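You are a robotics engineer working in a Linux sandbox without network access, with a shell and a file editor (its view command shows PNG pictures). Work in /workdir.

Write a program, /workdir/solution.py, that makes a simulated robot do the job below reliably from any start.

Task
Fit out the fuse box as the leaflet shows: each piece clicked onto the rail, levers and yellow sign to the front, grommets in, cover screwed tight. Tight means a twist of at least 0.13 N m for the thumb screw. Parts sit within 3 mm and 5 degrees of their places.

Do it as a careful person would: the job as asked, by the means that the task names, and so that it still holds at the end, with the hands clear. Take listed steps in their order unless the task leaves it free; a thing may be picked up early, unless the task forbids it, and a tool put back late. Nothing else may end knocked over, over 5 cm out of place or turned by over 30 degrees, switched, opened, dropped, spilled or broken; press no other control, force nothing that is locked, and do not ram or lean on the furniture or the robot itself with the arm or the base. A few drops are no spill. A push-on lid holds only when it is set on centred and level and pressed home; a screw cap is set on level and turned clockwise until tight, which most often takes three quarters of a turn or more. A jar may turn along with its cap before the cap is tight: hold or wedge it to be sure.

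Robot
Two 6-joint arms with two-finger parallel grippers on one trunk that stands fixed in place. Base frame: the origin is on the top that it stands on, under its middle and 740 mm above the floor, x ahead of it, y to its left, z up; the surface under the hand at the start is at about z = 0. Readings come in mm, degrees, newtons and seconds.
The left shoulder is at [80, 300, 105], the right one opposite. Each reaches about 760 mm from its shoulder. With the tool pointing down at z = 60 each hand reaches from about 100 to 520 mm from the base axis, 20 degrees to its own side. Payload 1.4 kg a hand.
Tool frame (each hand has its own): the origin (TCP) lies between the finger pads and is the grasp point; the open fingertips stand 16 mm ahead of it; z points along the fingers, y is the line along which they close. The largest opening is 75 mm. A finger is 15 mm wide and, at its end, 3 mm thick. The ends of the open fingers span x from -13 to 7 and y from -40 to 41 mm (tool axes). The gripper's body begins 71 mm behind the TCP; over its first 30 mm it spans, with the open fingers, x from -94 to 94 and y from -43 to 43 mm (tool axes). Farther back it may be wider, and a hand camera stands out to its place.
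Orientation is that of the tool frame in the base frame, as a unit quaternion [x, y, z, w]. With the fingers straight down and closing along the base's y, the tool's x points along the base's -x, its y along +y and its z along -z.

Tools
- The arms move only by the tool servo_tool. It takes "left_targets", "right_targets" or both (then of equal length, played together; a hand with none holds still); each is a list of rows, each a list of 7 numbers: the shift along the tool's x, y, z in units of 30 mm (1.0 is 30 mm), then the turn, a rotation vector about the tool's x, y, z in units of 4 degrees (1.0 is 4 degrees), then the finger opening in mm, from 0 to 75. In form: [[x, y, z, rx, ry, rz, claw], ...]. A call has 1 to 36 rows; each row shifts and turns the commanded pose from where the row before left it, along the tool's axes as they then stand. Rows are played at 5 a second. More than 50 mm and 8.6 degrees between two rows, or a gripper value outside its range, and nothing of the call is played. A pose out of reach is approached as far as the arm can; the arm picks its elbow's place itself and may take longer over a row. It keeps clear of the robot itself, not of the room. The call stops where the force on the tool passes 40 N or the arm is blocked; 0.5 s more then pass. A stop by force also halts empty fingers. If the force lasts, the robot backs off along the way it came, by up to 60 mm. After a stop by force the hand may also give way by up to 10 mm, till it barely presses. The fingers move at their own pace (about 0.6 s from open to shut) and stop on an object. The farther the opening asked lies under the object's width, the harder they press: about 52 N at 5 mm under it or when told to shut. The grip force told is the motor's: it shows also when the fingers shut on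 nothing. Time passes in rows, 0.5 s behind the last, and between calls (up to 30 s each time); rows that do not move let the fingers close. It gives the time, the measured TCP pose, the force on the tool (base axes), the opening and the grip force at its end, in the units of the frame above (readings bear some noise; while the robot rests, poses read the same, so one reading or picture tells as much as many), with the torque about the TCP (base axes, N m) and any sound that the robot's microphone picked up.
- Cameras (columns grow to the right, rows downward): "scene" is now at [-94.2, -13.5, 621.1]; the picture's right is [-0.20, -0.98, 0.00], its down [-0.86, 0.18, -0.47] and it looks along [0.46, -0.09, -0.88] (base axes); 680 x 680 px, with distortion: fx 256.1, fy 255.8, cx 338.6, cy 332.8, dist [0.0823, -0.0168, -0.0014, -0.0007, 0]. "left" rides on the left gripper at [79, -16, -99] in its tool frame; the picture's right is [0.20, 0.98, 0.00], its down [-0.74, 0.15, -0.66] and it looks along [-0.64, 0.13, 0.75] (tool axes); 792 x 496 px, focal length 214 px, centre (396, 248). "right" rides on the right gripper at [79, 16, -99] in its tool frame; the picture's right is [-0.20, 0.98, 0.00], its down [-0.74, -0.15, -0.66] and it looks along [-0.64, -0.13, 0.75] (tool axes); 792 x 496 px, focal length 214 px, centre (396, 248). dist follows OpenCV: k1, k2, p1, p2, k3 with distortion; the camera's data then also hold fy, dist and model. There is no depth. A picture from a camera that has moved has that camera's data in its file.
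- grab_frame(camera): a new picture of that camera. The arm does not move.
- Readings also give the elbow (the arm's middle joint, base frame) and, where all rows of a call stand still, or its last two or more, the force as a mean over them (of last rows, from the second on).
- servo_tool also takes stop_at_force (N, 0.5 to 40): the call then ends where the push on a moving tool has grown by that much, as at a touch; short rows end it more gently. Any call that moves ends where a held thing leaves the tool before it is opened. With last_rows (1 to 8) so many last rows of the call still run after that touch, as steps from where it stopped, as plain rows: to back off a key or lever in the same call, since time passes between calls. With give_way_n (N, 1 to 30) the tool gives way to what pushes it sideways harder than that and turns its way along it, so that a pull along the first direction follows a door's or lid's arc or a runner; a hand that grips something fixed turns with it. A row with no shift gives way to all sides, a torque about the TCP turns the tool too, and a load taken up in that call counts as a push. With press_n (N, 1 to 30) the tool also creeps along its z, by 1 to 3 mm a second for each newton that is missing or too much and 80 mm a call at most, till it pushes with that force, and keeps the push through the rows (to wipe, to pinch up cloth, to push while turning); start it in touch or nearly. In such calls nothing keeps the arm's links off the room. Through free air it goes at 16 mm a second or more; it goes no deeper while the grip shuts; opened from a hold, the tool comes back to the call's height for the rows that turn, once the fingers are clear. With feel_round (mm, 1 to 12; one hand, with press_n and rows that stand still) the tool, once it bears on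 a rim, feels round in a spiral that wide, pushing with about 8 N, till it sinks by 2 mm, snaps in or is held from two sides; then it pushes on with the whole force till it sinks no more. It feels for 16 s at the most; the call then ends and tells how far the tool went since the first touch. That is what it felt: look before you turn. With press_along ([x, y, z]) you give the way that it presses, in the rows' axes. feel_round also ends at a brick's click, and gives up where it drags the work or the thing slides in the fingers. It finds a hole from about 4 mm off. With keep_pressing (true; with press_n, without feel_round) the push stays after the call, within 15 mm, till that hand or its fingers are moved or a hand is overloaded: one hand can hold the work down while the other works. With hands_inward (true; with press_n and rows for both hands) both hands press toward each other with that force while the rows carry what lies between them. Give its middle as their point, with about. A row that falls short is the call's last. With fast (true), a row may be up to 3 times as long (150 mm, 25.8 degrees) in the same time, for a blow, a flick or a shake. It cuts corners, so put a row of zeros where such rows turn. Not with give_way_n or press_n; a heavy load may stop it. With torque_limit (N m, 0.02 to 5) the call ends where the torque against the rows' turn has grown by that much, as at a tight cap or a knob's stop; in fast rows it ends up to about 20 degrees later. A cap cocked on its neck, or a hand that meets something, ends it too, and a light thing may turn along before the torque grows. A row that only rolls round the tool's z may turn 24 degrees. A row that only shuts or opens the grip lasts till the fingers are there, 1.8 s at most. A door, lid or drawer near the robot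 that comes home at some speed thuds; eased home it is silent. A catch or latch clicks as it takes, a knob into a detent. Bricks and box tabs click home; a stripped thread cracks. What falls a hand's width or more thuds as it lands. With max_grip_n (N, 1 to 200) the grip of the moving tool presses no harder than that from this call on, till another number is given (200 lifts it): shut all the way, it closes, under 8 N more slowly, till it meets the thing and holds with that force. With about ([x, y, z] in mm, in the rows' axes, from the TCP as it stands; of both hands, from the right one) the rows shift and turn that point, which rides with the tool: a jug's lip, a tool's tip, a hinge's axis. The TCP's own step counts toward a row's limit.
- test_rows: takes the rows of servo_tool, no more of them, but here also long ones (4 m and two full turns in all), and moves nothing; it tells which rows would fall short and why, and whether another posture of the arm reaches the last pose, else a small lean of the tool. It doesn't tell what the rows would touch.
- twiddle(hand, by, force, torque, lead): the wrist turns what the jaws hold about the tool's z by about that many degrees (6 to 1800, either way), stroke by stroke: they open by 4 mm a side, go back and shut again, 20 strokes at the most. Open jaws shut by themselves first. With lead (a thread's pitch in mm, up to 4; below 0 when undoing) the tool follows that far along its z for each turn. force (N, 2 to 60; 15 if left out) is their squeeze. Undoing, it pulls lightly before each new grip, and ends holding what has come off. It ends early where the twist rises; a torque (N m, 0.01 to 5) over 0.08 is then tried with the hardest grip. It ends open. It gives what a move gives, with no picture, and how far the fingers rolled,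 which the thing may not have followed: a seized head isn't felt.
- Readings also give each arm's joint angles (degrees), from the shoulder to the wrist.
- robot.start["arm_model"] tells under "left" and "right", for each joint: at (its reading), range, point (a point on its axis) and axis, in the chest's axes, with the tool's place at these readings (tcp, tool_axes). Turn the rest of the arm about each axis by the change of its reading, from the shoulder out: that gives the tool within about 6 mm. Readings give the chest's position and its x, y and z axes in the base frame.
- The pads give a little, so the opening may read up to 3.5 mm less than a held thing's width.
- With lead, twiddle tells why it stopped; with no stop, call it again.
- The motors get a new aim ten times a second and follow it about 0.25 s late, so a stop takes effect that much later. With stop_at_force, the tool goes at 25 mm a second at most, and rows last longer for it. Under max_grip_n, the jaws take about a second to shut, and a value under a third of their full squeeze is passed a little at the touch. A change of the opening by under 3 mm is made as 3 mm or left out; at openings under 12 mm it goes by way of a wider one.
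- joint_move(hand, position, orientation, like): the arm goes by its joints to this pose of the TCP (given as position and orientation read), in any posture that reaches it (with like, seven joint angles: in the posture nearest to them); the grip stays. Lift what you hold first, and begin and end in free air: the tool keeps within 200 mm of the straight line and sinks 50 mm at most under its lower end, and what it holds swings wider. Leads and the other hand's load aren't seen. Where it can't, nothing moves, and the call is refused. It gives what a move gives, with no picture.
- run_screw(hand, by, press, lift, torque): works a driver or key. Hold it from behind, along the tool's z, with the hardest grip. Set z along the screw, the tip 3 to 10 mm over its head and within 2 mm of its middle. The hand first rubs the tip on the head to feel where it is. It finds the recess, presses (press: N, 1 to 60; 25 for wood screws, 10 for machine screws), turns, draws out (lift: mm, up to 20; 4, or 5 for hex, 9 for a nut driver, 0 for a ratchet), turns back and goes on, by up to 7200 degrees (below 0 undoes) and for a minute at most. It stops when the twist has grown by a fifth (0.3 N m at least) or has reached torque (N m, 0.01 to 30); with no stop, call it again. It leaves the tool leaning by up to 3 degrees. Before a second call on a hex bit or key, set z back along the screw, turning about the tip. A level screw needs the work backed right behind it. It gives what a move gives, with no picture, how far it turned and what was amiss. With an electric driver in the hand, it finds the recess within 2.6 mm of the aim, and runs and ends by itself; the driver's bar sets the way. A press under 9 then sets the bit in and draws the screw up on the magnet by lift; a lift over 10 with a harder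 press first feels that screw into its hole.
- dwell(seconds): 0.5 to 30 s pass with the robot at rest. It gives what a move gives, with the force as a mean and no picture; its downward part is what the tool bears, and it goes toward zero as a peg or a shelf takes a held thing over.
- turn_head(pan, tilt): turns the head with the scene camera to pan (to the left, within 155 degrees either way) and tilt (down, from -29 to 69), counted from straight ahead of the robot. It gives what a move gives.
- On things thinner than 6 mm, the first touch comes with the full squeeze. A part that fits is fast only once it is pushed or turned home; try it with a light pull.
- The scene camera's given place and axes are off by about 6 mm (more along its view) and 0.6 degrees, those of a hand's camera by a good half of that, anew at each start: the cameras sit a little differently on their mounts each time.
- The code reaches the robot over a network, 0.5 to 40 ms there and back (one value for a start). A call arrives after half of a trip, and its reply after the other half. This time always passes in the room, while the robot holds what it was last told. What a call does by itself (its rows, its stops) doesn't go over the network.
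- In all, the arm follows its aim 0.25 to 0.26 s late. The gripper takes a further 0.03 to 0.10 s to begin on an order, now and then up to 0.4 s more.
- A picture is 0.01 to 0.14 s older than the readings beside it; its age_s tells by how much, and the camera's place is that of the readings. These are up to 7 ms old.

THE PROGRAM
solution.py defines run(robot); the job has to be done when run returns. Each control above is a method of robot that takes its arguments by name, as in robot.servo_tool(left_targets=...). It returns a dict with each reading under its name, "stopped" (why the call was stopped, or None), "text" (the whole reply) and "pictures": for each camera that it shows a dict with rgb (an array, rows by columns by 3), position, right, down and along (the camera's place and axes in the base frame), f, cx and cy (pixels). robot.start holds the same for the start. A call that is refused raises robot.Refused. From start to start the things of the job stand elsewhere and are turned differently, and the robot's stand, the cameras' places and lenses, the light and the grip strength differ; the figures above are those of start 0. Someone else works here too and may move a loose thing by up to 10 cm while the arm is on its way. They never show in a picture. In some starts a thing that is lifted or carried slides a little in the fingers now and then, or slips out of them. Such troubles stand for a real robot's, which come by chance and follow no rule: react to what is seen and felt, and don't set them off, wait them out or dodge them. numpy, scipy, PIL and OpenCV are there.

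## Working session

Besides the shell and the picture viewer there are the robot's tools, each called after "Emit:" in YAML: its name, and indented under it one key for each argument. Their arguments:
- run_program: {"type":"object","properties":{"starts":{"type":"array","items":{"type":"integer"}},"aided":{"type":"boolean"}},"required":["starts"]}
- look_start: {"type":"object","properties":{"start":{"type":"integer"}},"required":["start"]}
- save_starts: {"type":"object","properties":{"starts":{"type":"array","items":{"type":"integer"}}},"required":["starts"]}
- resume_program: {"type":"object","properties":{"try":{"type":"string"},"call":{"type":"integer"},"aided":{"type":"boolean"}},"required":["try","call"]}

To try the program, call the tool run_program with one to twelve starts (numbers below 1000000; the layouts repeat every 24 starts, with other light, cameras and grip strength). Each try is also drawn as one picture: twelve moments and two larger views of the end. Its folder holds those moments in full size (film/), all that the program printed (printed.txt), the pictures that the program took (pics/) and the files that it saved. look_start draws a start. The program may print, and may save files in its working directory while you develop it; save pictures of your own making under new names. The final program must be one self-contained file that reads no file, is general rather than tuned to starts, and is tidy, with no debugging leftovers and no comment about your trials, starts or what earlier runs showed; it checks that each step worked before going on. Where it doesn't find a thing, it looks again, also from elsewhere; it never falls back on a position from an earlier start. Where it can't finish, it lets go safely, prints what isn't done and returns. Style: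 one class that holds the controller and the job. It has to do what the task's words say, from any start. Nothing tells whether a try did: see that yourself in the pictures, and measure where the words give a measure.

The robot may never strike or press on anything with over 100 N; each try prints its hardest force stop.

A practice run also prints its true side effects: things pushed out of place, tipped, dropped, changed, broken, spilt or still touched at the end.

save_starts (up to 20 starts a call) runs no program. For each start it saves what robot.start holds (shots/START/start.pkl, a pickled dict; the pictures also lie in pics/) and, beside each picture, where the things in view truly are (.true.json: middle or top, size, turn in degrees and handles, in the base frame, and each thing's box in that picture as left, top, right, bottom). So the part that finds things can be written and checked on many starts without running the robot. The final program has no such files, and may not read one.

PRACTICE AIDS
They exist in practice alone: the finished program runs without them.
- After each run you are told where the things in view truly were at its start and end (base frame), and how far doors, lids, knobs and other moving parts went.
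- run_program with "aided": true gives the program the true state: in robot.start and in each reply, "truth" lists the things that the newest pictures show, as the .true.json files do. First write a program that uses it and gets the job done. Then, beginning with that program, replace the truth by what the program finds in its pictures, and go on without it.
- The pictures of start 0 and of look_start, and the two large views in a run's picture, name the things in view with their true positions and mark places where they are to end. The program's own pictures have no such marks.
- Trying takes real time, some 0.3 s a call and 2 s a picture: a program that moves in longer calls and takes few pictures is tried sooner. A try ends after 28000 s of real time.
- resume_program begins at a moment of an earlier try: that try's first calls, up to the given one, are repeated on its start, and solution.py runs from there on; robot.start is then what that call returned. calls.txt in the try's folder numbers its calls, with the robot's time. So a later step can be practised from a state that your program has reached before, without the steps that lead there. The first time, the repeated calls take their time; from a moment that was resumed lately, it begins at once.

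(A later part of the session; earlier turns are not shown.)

View /workdir/v/a.png

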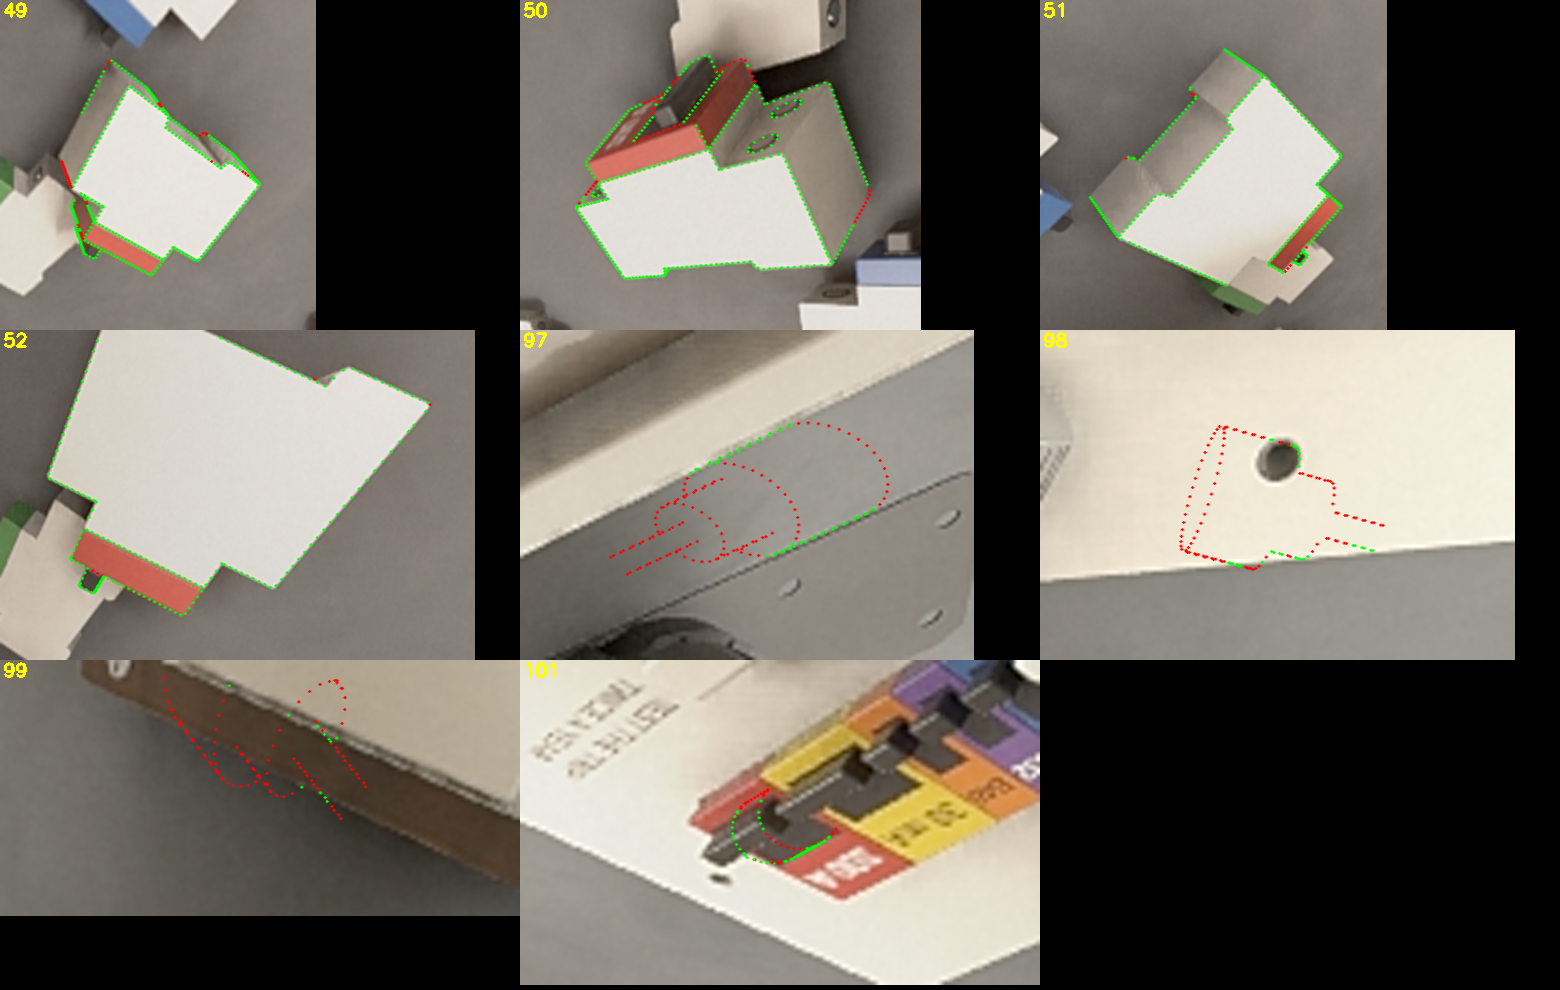

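```bash
cd /workdir; wc -l src/*.py; cat src/4_class.py | sed -n 1,520p
```

```text
   173 src/1_geometry.py
   312 src/2_shapes.py
   333 src/3_vision.py
   954 src/4_class.py
   301 src/5_job.py
  2073 total
# ---------------------------------------------------------------- the job

CELL, CHART_CORNER, CHART_SIZE = 2.0, np.array([-500.0, -1100.0]), (750, 1100)
MARGINS = np.array([0, 2, 4, 6, 10, 16])
TALLEST, LYING = 82, 36         # heights of the loose things
SIGHT = 430.0                   # how far a hand's camera tells things apart
BACK = np.array([40, 32, 24])   # how far a hand stands back from a grasp, as reach allows
ORDER = ('red isolator', 'yellow trip switch', 'orange cooker trip', 'purple ring trip', 'blue heater trip',
         'black shed trip', 'green lighting trip', 'green lighting trip', 'blanking piece')
FOLDED = (-25, 88, 85, 0, 0)    # the joints of an arm at rest, from the shoulder on
ZENITH = np.array([300.0, 0.0, 4500.0])
ENOUGH = {SCREW: .52}           # support that it takes to accept a fit, where it is less than usual
TWIST = .2                      # N m read at the wrist, its friction included, that count as tight
STOCK = (GROMMET, GROMMET, *ORDER, COVER, SCREW, SCREW, HOLDER)


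def plain_to_see(eye, points):
    distance = norm(points - eye, axis=1)
    return (distance < SIGHT) & (eye[2] - points[:, 2] > .4 * distance)


def cells(points):
    return np.clip((points[..., :2] - CHART_CORNER) / CELL + .5, 0, np.array(CHART_SIZE) - 1).astype(int)


def symmetries(kind, pose):
    """The poses in which a thing looks the same as in this one."""
    if kind == SCREW and pose[2, 2] > .7:
        return pose @ turn(Z, np.arange(0, 360, 15))
    return pose @ np.array(MIRROR[:2 if kind in (GROMMET, 'blanking piece') else 1])


class FuseBoxFitter:
    """Drives the arms, keeps track of the things on the bench and does the job.

    A step that does not work out raises RuntimeError; the job then frees the hand,
    looks again and tries anew.
    """

    def __init__(self, robot):
        self.robot, self.reading = robot, robot.start
        self.troubles = (RuntimeError, robot.Refused)
        self.random = np.random.default_rng(0)
        self.arms = {}
        for hand in SIDE:
            mount = inv(self.read_pose(hand)) @ camera_pose(robot.start['pictures'][hand])
            self.arms[hand] = Record(aim=None, exact=False, opening=75, zero=np.zeros(6), stand=np.eye(4), flange=np.eye(4),
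                                     given_mount=mount, mount=mount, errors=np.zeros(17), sightings=[])
        self.hand = 'left'
        self.things, self.count, self.box = [], 0, None
        self.held = self.grip = self.span = None
        self.bench, self.walls, self.surveying = None, [], True
        self.heights = self.bulky = None
        self.mishaps, self.snaps, self.pops = [], 0, 0

    # ------------------------------------------------------------ readings and moves

    @property
    def arm(self):
        return self.arms[self.hand]

    @property
    def width(self):
        return self.reading[self.hand + '_width']

    def read_pose(self, hand):
        pose = shift(*self.reading[hand + '_position'])
        pose[:3, :3] = Rotation.from_quat(self.reading[hand + '_orientation']).as_matrix()
        return pose

    def motors_at(self, read_pose):
        return inverse(self.hand, read_pose)[0]

    def motors(self):
        return self.motors_at(self.read_pose(self.hand))

    def links(self, q):
        return [self.arm.stand @ frame for frame in links(self.hand, q)]

    def forward(self, q):
        return self.arm.stand @ forward(self.hand, q) @ self.arm.flange

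    def inverse(self, pose):
        return inverse(self.hand, inv(self.arm.stand) @ pose @ inv(self.arm.flange))

    def true_joints(self, motors):
        return motors + self.arm.zero + sag(self.hand, motors)

    def motors_for(self, q):
        return np.clip(q - self.arm.zero - sag(self.hand, q - self.arm.zero), LOWEST + .5, HIGHEST - .5)

    def joints(self):
        return self.true_joints(self.motors())

    def tool(self):
        return self.forward(self.joints())

    def aimed(self):
        """The joint angles last commanded."""
        return self.true_joints(self.motors() if self.arm.aim is None else self.arm.aim)

    def take_aim(self):
        """Makes the commanded pose known, as it drifts over many rows, by a joint move to where the arm is. For free air."""
        pose = self.read_pose(self.hand)
        self.arm.aim = self.motors_at(pose)
        with contextlib.suppress(self.robot.Refused):
            self.reading = self.robot.joint_move(hand=self.hand, position=pose[:3, 3].tolist(),
                                                 orientation=Rotation.from_matrix(pose[:3, :3]).as_quat().tolist())
            self.arm.exact = True

    def play(self, path, **options):
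        """One servo call through these joint angles, one row each. Tells why it stopped, if it did."""
        arm, motors = self.arm, self.motors_for(np.asarray(path))
        poses = forward(self.hand, np.vstack([arm.aim, motors]))
        steps = to_vector(inv(poses[:-1]) @ poses[1:]) / (30, 30, 30, 4, 4, 4)
        rows = [[*step, arm.opening] for step in steps.tolist()]
        self.reading = self.robot.servo_tool(**{self.hand + '_targets': rows}, **options)
        arm.aim = motors[-1]
        sounds = self.reading['text'].partition('heard:')[2].partition('\n')[0]
        self.snaps, self.pops = self.snaps + sounds.count('snap'), self.pops + sounds.count('pop')
        if self.reading['stopped']:
            arm.aim, arm.exact = self.motors(), False
        thing = self.held
        if thing and (abs(self.width - self.span) > 4 or 'left the tool' in (self.reading['stopped'] or '')):
            thing.pose, self.held = self.tool() @ self.grip, None
            raise RuntimeError('the %s slipped out' % thing.kind)
        return self.reading['stopped']

    def glide(self, corners, pace=1.0):
        if self.follow(corners, pace):
            raise RuntimeError('a move ended early: ' + self.reading['stopped'])

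    def follow(self, corners, pace=1.0, **options):
        """Follows straight lines in joint space from the present aim, gently at ends and bends. Tells why it stopped."""
        corners = np.array([self.aimed(), *corners])
        legs = [leg(a, b) for a, b in zip(corners, corners[1:])]
        path = np.vstack(legs)
        poses = forward(self.hand, self.motors_for(path))
        way, angle = apart(poses[:-1], poses[1:])
        rows = np.maximum(way / 42, angle / 8) / pace + 1e-9
        bends = norm(np.diff(unit(np.diff(corners, axis=0)), axis=0), axis=1) ** 2 / 2
        rows[np.cumsum([len(part) for part in legs])[:-1] - 1] += pace * bends
        time = np.r_[0, np.cumsum(rows)]
        calls = int(time[-1] // 30) + 1
        for start in np.arange(calls) * time[-1] / calls:
            length = time[-1] / calls
            count = int(np.ceil(length + min(3.0, 2 * np.sqrt(length))))
            speed = np.minimum(1, np.minimum(np.arange(count) + .7, count - np.arange(count) - .5) / 2.6)
            moments = start + length * np.cumsum(speed) / speed.sum()
            stopped = self.play(np.stack([np.interp(moments, time, angles) for angles in path.T], 1), **options)
            if stopped:
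                return stopped

    def line(self, start, goal):
        """Joint angles along the straight way between two tool poses."""
        share = np.linspace(0, 1, int(max(apart(start, goal)) / 4) + 2)[1:, None]
        path, room = self.inverse(start @ from_vector(share * to_vector(inv(start) @ goal)))
        if room.min() < 0:
            raise RuntimeError('a pose is out of reach')
        return path

    def move(self, goal, pace=.4):
        self.glide(self.line(self.forward(self.aimed()), goal), pace)

    def creep(self, goal):
        """A short move from where the tool really is, with an allowance for each joint's friction."""
        q, aim = self.joints(), self.aimed()
        step = self.inverse(goal)[0] - q
        way = np.sign(step)
        new = np.where(abs(step) > .1, q + step + way * np.clip(way * (aim - q), .05, .8), aim)
        if self.play(np.linspace(aim, new, int(apart(self.tool(), goal)[0] / 5) + 2)[1:]):
            raise RuntimeError('a move ended early: ' + self.reading['stopped'])

    def settle(self, goal, tolerance=1.0, point=(0, 0, 0), tries=5):
        """Creeps until a point that rides with the tool is at its goal."""
        for _ in range(tries):
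            tool = self.tool()
            miss, angle = carry(goal, point) - carry(tool, point), apart(tool, goal)[1]
            if angle < .7 and norm(miss) < tolerance:
                return
            if angle > 7 or norm(miss) > 14:
                raise RuntimeError('the hand is held up')
            self.creep(shift(*miss) @ tool if angle < .7 else goal)

    def pushing(self, tool, point, force):
        """The joint angles to aim at for the soft arm to push with a force at a point, with the tool in this pose."""
        q = self.inverse(tool)[0]
        return q + joint_torques(self.links(q), point, force) * (1 / STIFFNESS + SAG)

    def set_fingers(self, opening, force=200):
        self.arm.opening = opening
        self.play([self.aimed()] * 3, max_grip_n=force)

    def relax(self):
        """Aims at where the hand is, so that it no longer pushes."""
        self.glide([self.joints()], .5)

    # ------------------------------------------------------------ keeping clear

    def add(self, kind, pose, shape=None):
        thing = Record(kind=kind, pose=pose, shape=shape or model(kind).shape, seated=False, facing=0.0, edges=0)
        self.things.append(thing)
        self.count += 1
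        return thing

    def others(self, *skip):
        return [thing for thing in self.things if not any(thing is other for other in skip)]

    def robot_parts(self):
        """The mast, the arms' feet and the idle arm."""
        parts = [np.vstack([disc(0, 0, 40, (0, 700)), disc(-170, 0, 40, (0, 700))]), disc(0, 0, 55, (0, 100))]
        for hand, (x, y, _) in BASE.items():
            parts += [disc(x, y, 50, (0, 135)), grid((x - 38, x + 38), (y - 102, y + 102), (0, 12))]
            if hand != self.hand:
                places = [frame[:3, 3] for frame in links(hand, inverse(hand, self.read_pose(hand))[0])]
                parts += [np.vstack([disc(x, y, 70, (0, z + 60)) for x, y, z in pair])
                          for pair in zip(places[1:], places[2:])]
        return parts

    def chart(self, *skip, floor=-100):
        """Draws the heights of all that stands on the bench, widened by each of the margins."""
        parts = self.robot_parts() + self.walls + [carry(thing.pose, part) for thing in self.others(self.held, *skip)
                                                   for part in thing.shape.parts]
        height = np.full(CHART_SIZE, -100, 'i2')
        for part in sorted(parts, key=lambda part: part[:, 2].max()):
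            corners = ((part[:, :2] - CHART_CORNER) / CELL).round().astype('i4')
            cv2.fillConvexPoly(height, cv2.convexHull(corners[:, ::-1].copy()), round(part[:, 2].max()))
        if self.surveying:
            height, floor = cv2.dilate(height, np.ones((17, 17), 'u1')), TALLEST
        height = np.maximum(height, floor)
        self.heights = np.stack([cv2.dilate(height, cv2.getStructuringElement(
            cv2.MORPH_ELLIPSE, (2 * round(margin / CELL) + 1,) * 2)) for margin in MARGINS], -1)
        self.bulky = cv2.dilate(height, np.ones((41, 41), 'u1'))

    def gaps(self, points):
        """Distances from points to what is charted, up to the widest margin."""
        cell = cells(points)
        above = points[..., 2:].astype('f4') - self.heights[cell[..., 0], cell[..., 1]]
        return np.minimum(np.maximum(above, np.r_[-99, MARGINS[:-1]].astype('f4')).min(-1), MARGINS[-1])

    def clearance(self, path, opening, load=None):
        """The least room round the arm, its hand and a load, at each of these joint angles."""
        skin = gripper(self.hand, opening).skin
        give = np.where(skin[:, 2] > -14, 2.5, 0)
        if load is not None:
            skin, give = np.vstack([skin, load]), np.r_[give, np.zeros(len(load))]
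        rooms = []
        for part in np.array_split(path, len(path) // 400 + 1):
            frames = self.links(part)
            points = carry(frames[-1] @ self.arm.flange, skin)
            elbow, bend, wrist = (frames[k][:, :3, 3] for k in (2, 3, 4))
            limbs = np.concatenate([np.linspace(elbow, bend, 6, axis=1), wrist[:, None]], 1)
            cell = cells(limbs)
            palm = carry(frames[5], np.array([[0, 0, -86.0]]))
            local = carry(inv(frames[1]), np.concatenate([palm, points[:, ::5]], 1))
            upper_arm = norm(local - np.clip(local, 0, (0, 0, 264)), axis=2)
            upper_arm = np.minimum(upper_arm[:, 0] - 136, upper_arm.min(1) - 45)
            rooms.append(np.min([(self.gaps(points) + give).min(1), (points[..., 2] + 2 * give).min(1),
                                 upper_arm, carry(inv(frames[0]), wrist[:, None])[:, 0, X] - 70,
                                 (limbs[..., 2] - 45 - np.maximum(self.bulky[cell[..., 0], cell[..., 1]], 0)).min(1)], 0))
        return np.concatenate(rooms)

    def room(self, path):
        """Clearance with the hand as it is."""
        load = carry(self.grip, model(self.held.kind).skin) if self.held else None
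        return self.clearance(np.atleast_2d(path), round(max(self.width, self.arm.opening)), load)

    def column(self, pose, height):
        """Joint angles that lift the tool from a pose, leaning it outward only where it has to."""
        outward = unit((pose[:3, 3] - BASE[self.hand]) * (1, 1, 0))
        leans, pulls = grid(np.arange(0, 45, 1.5), (0, 8, 16, 30)).T
        path = [self.inverse(pose)[0]]
        for rise in np.linspace(0, height, int(height / 10) + 2)[1:]:
            motion = from_vector(np.c_[-pulls[:, None] * outward + (0, 0, rise),
                                       leans[:, None] * np.cross(outward, (0, 0, 1))])
            q, room = self.inverse(about(pose[:3, 3], motion) @ pose)
            path.append(q[np.argmin(leans + pulls / 3 + 30 * np.maximum(3 - room, 0))])
        return np.array(path[1:])

    def route(self, start, goal):
        """Corners of a free way in joint space: the shortest one through a cloud of free postures."""
        need = min(12, *self.room([start, goal])) - .6
        share, size = self.random.uniform((-.3, 0), (1.3, 1), (600, 2)).T[..., None]
        cloud = start + np.clip(share, 0, 1) * (goal - start) + size * self.random.normal(
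            (0, -20, 0, -5, 0, 0), (22, 20, 28, 25, 25, 35), (len(size), 6))
        cloud = np.clip(cloud, LOWEST + 4, HIGHEST - 4)
        for nod in (0, 2):
            cloud = cloud[self.room(cloud + (0, nod, 0, 0, 0, 0)) >= MARGINS[-1]] if len(cloud) else cloud
        nodes = np.vstack([start, goal, cloud[:160]])
        lengths = norm(nodes[:, None] - nodes, axis=2) + 10
        free = set()
        for _ in range(500):
            onward, chain = dijkstra(lengths, indices=1, return_predecessors=True)[1], [0]
            if onward[0] < 0:
                break
            while chain[-1] != 1:
                chain.append(onward[chain[-1]])
            for a, b in set(zip(chain, chain[1:])) - free:
                if all(self.room(leg(nodes[a], nodes[b])[::every]).min() >= need for every in (7, 1)):
                    free.add((a, b))
                else:
                    lengths[a, b] = lengths[b, a] = 0
            if free.issuperset(zip(chain, chain[1:])):
                return nodes[chain[1:]]
        raise RuntimeError('no free way for the arm')

    def way_up(self, pose, room=11):
        """The part of the column over a pose that it takes to get into the clear."""
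        path = np.vstack([self.inverse(pose)[0], self.column(pose, 130)])
        rooms = self.room(path)
        return path[:np.argmax(rooms >= min(room, rooms.max())) + 1]

    def travel(self, goal, pace=1.0):
        """Takes the hand to a pose by a free way, coming down on it where the room is tight."""
        self.chart(floor=LYING)
        if not self.arm.exact:
            self.glide(self.way_up(self.tool()), .5)
            self.take_aim()
        up, down = self.way_up(self.forward(self.aimed())), self.way_up(goal)[::-1]
        self.glide([*up, *self.route(up[-1], down[0])], pace)
        self.take_aim()
        if len(down) > 1 or apart(self.tool(), goal)[0] > 3:
            self.glide(down, .4)
        if apart(self.tool(), goal)[0] > 14:
            self.arm.exact = False
            raise RuntimeError('the hand did not arrive')

    # ------------------------------------------------------------ looking

    def look(self):
        """A view from the working hand."""
        arm = self.arm
        picture = self.robot.grab_frame(camera=self.hand)['pictures'][self.hand]
        motors = self.motors_at(camera_pose(picture) @ inv(arm.given_mount))
        tool = self.forward(self.true_joints(motors))
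        view = make_view(picture, tool @ arm.mount)
        view.motors, view.tool = motors, tool
        view.own = [(gripper(self.hand, round(self.width)), tool)] + self.robot_bodies(self.hand)
        if self.held:
            self.held.pose = tool @ self.grip
        return view

    def robot_bodies(self, looking=None):
        """The robot's own shapes with their poses, without the hand that looks."""
        fixed, *limbs, hand_shape = robot_shapes()
        bodies = [(shape, np.eye(4)) for shape in fixed]
        for hand, arm in self.arms.items():
            frames = [arm.stand @ frame for frame in links(hand, inverse(hand, self.read_pose(hand))[0] + arm.zero)]
            bodies += list(zip(limbs, frames)) + [(hand_shape, frames[-1])] * (hand != looking)
        return bodies

    def look_round(self, pans=(-55, 0, 55)):
        """Views from the head, to both sides and ahead."""
        views = []
        for pan in pans:
            self.reading = self.robot.turn_head(pan=pan, tilt=55)
            picture = self.robot.grab_frame(camera='scene')['pictures']['scene']
            views.append(make_view(picture, camera_pose(picture)))
            views[-1].own = self.robot_bodies()
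        return views

    @staticmethod
    def level_colours(views):
        """Points at the bench's height, and how their colours in each view differ from the bench's round the mast."""
        xs, ys = (np.arange(low, low + CELL * size, 8) for low, size in zip(CHART_CORNER, CHART_SIZE))
        points = grid(xs, ys, (0,))
        colours = np.full((len(views), len(points), 3), np.nan)
        for view, row in zip(views, colours):
            seen = in_sight(view, points, view.own, 5)
            row[seen] = colours_at(view, points[seen])
            row -= np.nanmedian(row[norm(points - (60, 0, 0), axis=1) < 170], 0)
        return points, colours.mean(2), np.ptp(colours, axis=2)

    def find_bench(self, views):
        """Finds the bench as a rectangle of one colour round the mast."""
        points, light, tint = self.level_colours(views)
        plain = ((light > -.7) & (light < .45) & (tint < .09)).any(0)
        votes = np.where(plain, 1, np.where(np.isnan(light).all(0), -.02, -.5))
        self.bench = max((rectangle(points, votes, angle) for angle in range(90)), key=lambda found: found.votes)

    def find_walls(self, views):
        """Moves the bench's sides to the clearest edges beyond what stands on it, and finds the walls there."""
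        points, _, tint = self.level_colours(views)
        standing = np.vstack([*BASE.values()] + [carry(thing.pose, grid((-230, 230), (0,), (0,))) for thing in self.things])
        for k in range(4):
            side, reach = self.bench.pose @ turn(Z, 90 * k), self.bench.reach
            least = max(60, round(carry(inv(side), standing)[:, X].max()))
            fars, along = np.arange(least, max(least, reach[k]) + 21, 5), np.linspace(-reach[k - 1], reach[(k + 1) % 4], 60)
            steps = [self.step_across(views, carry(side, grid((far - 12, far + 12), along, (0,)))) for far in fars]
            reach[k] = fars[np.argmax(steps)] if max(steps) > .17 else max(least, reach[k])
            out, sideways, _ = carry(inv(side), points).T
            beyond = tint[:, (abs(out - reach[k] - 95) < 65) & (sideways > along[0]) & (sideways < along[-1])]
            if (beyond < .25).sum() > max(40, 3 * (beyond > .25).sum()):
                self.walls.append(carry(side, grid(reach[k] + (10, 400), along[[0, -1]] + (-300, 300), (0, 999))))

    @staticmethod
    def step_across(views, points):
        """The usual difference in colour between the first and the second half of some points."""
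        steps = [np.zeros(10)]
        for view in views:
            seen = in_sight(view, points, view.own).reshape(2, -1).all(0)
            inner, outer = (colours_at(view, row[seen]) for row in points.reshape(2, -1, 3))
            steps.append(norm(outer - inner, axis=1))
        return np.minimum(np.concatenate(steps), .3).mean()

    def on_bench(self, points, inset=0.0):
        local = carry(inv(self.bench.pose), points)[..., :2]
        return (np.concatenate([local, -local], -1) < self.bench.reach - inset).all(-1)

    def bench_points(self, step, height=0.0):
        xs, ys = (np.arange(step / 2 - self.bench.reach[k + 2], self.bench.reach[k], step) for k in (X, Y))
        return carry(self.bench.pose, grid(xs, ys, (height,)))

    def find_large(self, views, kind, places, yaws):
        """Searches the head's views for the box or the leaflet, round each of some places.

        The last fit goes by the low edges alone, which a slight error in the camera's tilt shifts the least.
        """
        shape, fits = model(kind).shape, []
        low = shape.points[:, Z] < TALLEST
        foot = Record(**{**vars(shape), 'points': shape.points[low], 'along': shape.along[low]})
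        for place in places:
            around = place + grid(*[np.arange(-160, 161, 40)] * 2, (40,))
            view = max(views, key=lambda view: in_sight(view, around, view.own).sum()
                       - norm(project(view, place) - view.centre) / 100)
            others = self.around(view)
            x, y, *_, yaw = to_vector(search(view, shape, np.eye(4), [place[:2]], yaws, 120, others).pose)
            found = search(view, shape, np.eye(4), (x, y) + grid(BOTH, BOTH) * 60, yaw + np.array([-3, 0, 3]), 70, others)
            fits += [track(view, foot, pose, others, (10, 10, 4, .6, .6, 3)) for pose in found.pose @ shift(y=(-40, 0, 40))]
        return max(fits, key=lambda result: result.count * result.support)

    def find_box(self, views):
        """Finds the box where its brown plate and brass rail show, and the leaflet behind it. Tells whether it did."""
        points, warm = self.bench_points(10, 20), 0
        for view in views:
            seen, tint = in_sight(view, points, view.own), np.full(len(points), np.nan)
            tint[seen] = colours_at(view, points[seen]) @ (1, 0, -1)
            warm = warm | (tint > np.nanmedian(np.r_[tint, 0]) + .3)
        points = points[(warm > 0) & self.on_bench(points, 60) & within(points, np.array([*BASE.values()]), 520)]
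        self.things, places = [], []
        while len(points) and len(places) < 3:
            near = densest(points, 110)
            places.append(points[near].mean(0) * (1, 1, 0))
            points = np.delete(points, near, 0)
        box = self.find_large(views, BOX, places, np.arange(0, 180, 6)) if places else None
        if box is None or box.support < .35:
            return False
        pose = levelled(BOX, box.pose)
        self.box = self.add(BOX, pose @ MIRROR[int(pose[:3, Y] @ pose[:3, 3] < 0)])
        leaflet = self.find_large(views, LEAFLET, carry(self.box.pose, grid((-150, 50), (250,), (0,))),
                                  to_vector(self.box.pose)[5] + np.arange(-16, 17, 4))
        self.add(LEAFLET, levelled(LEAFLET, leaflet.pose))
        return leaflet.support > .3

    def around(self, view, *skip):
        return view.own + [(thing.shape, thing.pose) for thing in self.others(*skip) if thing.kind != UNKNOWN]

    def find_fingers(self):
        """Finds how the hand's camera really sits, from where it sees the fingers."""
        arm, views = self.arm, []
        for opening in (30, 75):
            self.set_fingers(opening)
            view = self.look()
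            view.pose = shift(z=1000) @ arm.given_mount
            views.append((view, solid(finger_parts(self.hand, self.width), 2),
                          solid(palm_parts(self.hand, self.width), 50)))
        home, steps = shift(z=1000), np.arange(-10, 10.1, 1.25)
        offsets, merit = grid(steps, steps, steps), 0
        for view, fingers, palm in views:
            edges = outline(view, fingers, home, [(palm, home)], 2)
            pixels = project(view, carry(home, edges.points) + offsets[:, None])
            across = sum(sample(slope.mean(2), pixels) * normal for slope, normal in zip(slopes(view, 1.5), edges.normals.T))
            merit = merit + np.clip(across * np.sign(edges.contrast.sum(1)), 0, .5).sum(1)
        start = home @ shift(*offsets[merit.argmax()])
        fits = [fit(view, fingers, home, [(palm, start)], (8, 8, 8, .2, .2, .2), start=start, reaches=(3, 2, 2))
                for view, fingers, palm in views]
        offset = np.linalg.solve(sum(found.information for found in fits),
                                 sum(found.information @ to_vector(inv(home) @ found.pose) for found in fits))
        arm.mount = inv(from_vector(offset)) @ arm.given_mount

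    def calibrate(self):
        """Fits the joints' zeros, the arm's stand and its flange to all sightings of the box."""
        arm = self.arm
        motors, seen, pivots, weights = (np.array(column) for column in zip(*arm.sightings))
        sagging = motors + sag(self.hand, motors)
        spread = np.r_[[3, 1.2, 1.2, 2, 2, 2], [15, 15, 1.5, .6, 1.2], [1, 1, 1, .3, .4, .3]]

        def unpack(errors):
            return errors[:6], about(BASE[self.hand], from_vector([*errors[6:11], 0])), from_vector(errors[11:])

        def misses(step):
            zero, stand, flange = unpack(arm.errors + step)
            camera = stand @ forward(self.hand, sagging + zero) @ flange @ arm.mount
            miss = to_vector(inv(camera @ seen) @ self.box.pose @ pivots)
            return np.r_[(weights @ miss[..., None]).ravel(), (arm.errors + step) / spread]

        arm.errors = arm.errors + least_squares(misses, np.zeros(len(spread)), loss='soft_l1', f_scale=1.5,
                                                x_scale=spread, max_nfev=25).x
        arm.zero, arm.stand, arm.flange = unpack(arm.errors)

    def sight_box(self, view, spread=(1.5, 1.5, 1.5, .4, .4, .4)):
        """Where the box is in a view. A good sighting is kept for calibration."""
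        found = track(view, self.box.shape, self.box.pose, self.around(view, self.box), spread, self.box.pose)
        if found.support > .4 and found.count > 80:
            data = found.information - np.diag(np.array(spread) ** -2.0) + 1e-6 * np.eye(6)
            doubt = 4 * inv(data) + np.diag([.35, .35, .35, .1, .1, .1]) ** 2
            self.arm.sightings.append((view.motors, inv(view.pose) @ found.pose @ found.pivot, found.pivot,
                                       np.linalg.cholesky(inv(doubt)).T))
        return found

    def vantages(self, points, distance, count=6000):
        """Joint angles from which the hand's camera might see points; with how well it sees each."""
        middle = points.mean(0) - BASE[self.hand]
        q = self.random.uniform((-55, -45, 35, 0, -55, -110), (55, 70, 150, 84, 55, 110), (count, 6))
        q[:, 0] = np.clip(q[:, 0] + np.degrees(np.arctan2(middle[1], middle[0])), LOWEST[0] + 5, HIGHEST[0] - 5)
        cameras = self.forward(q) @ self.arm.mount
        local = carry(inv(cameras), points)
        u, v = np.moveaxis(local[..., :2] / np.maximum(local[..., 2:], 1), -1, 0)
        free = (abs(u) < 1.4) & (v > -.95) & (v < np.interp(abs(u), (0, .6, 1.2), (-.22, -.2, .5)))
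        steep = unit(cameras[:, None, :3, 3] - points)[..., 2]
```

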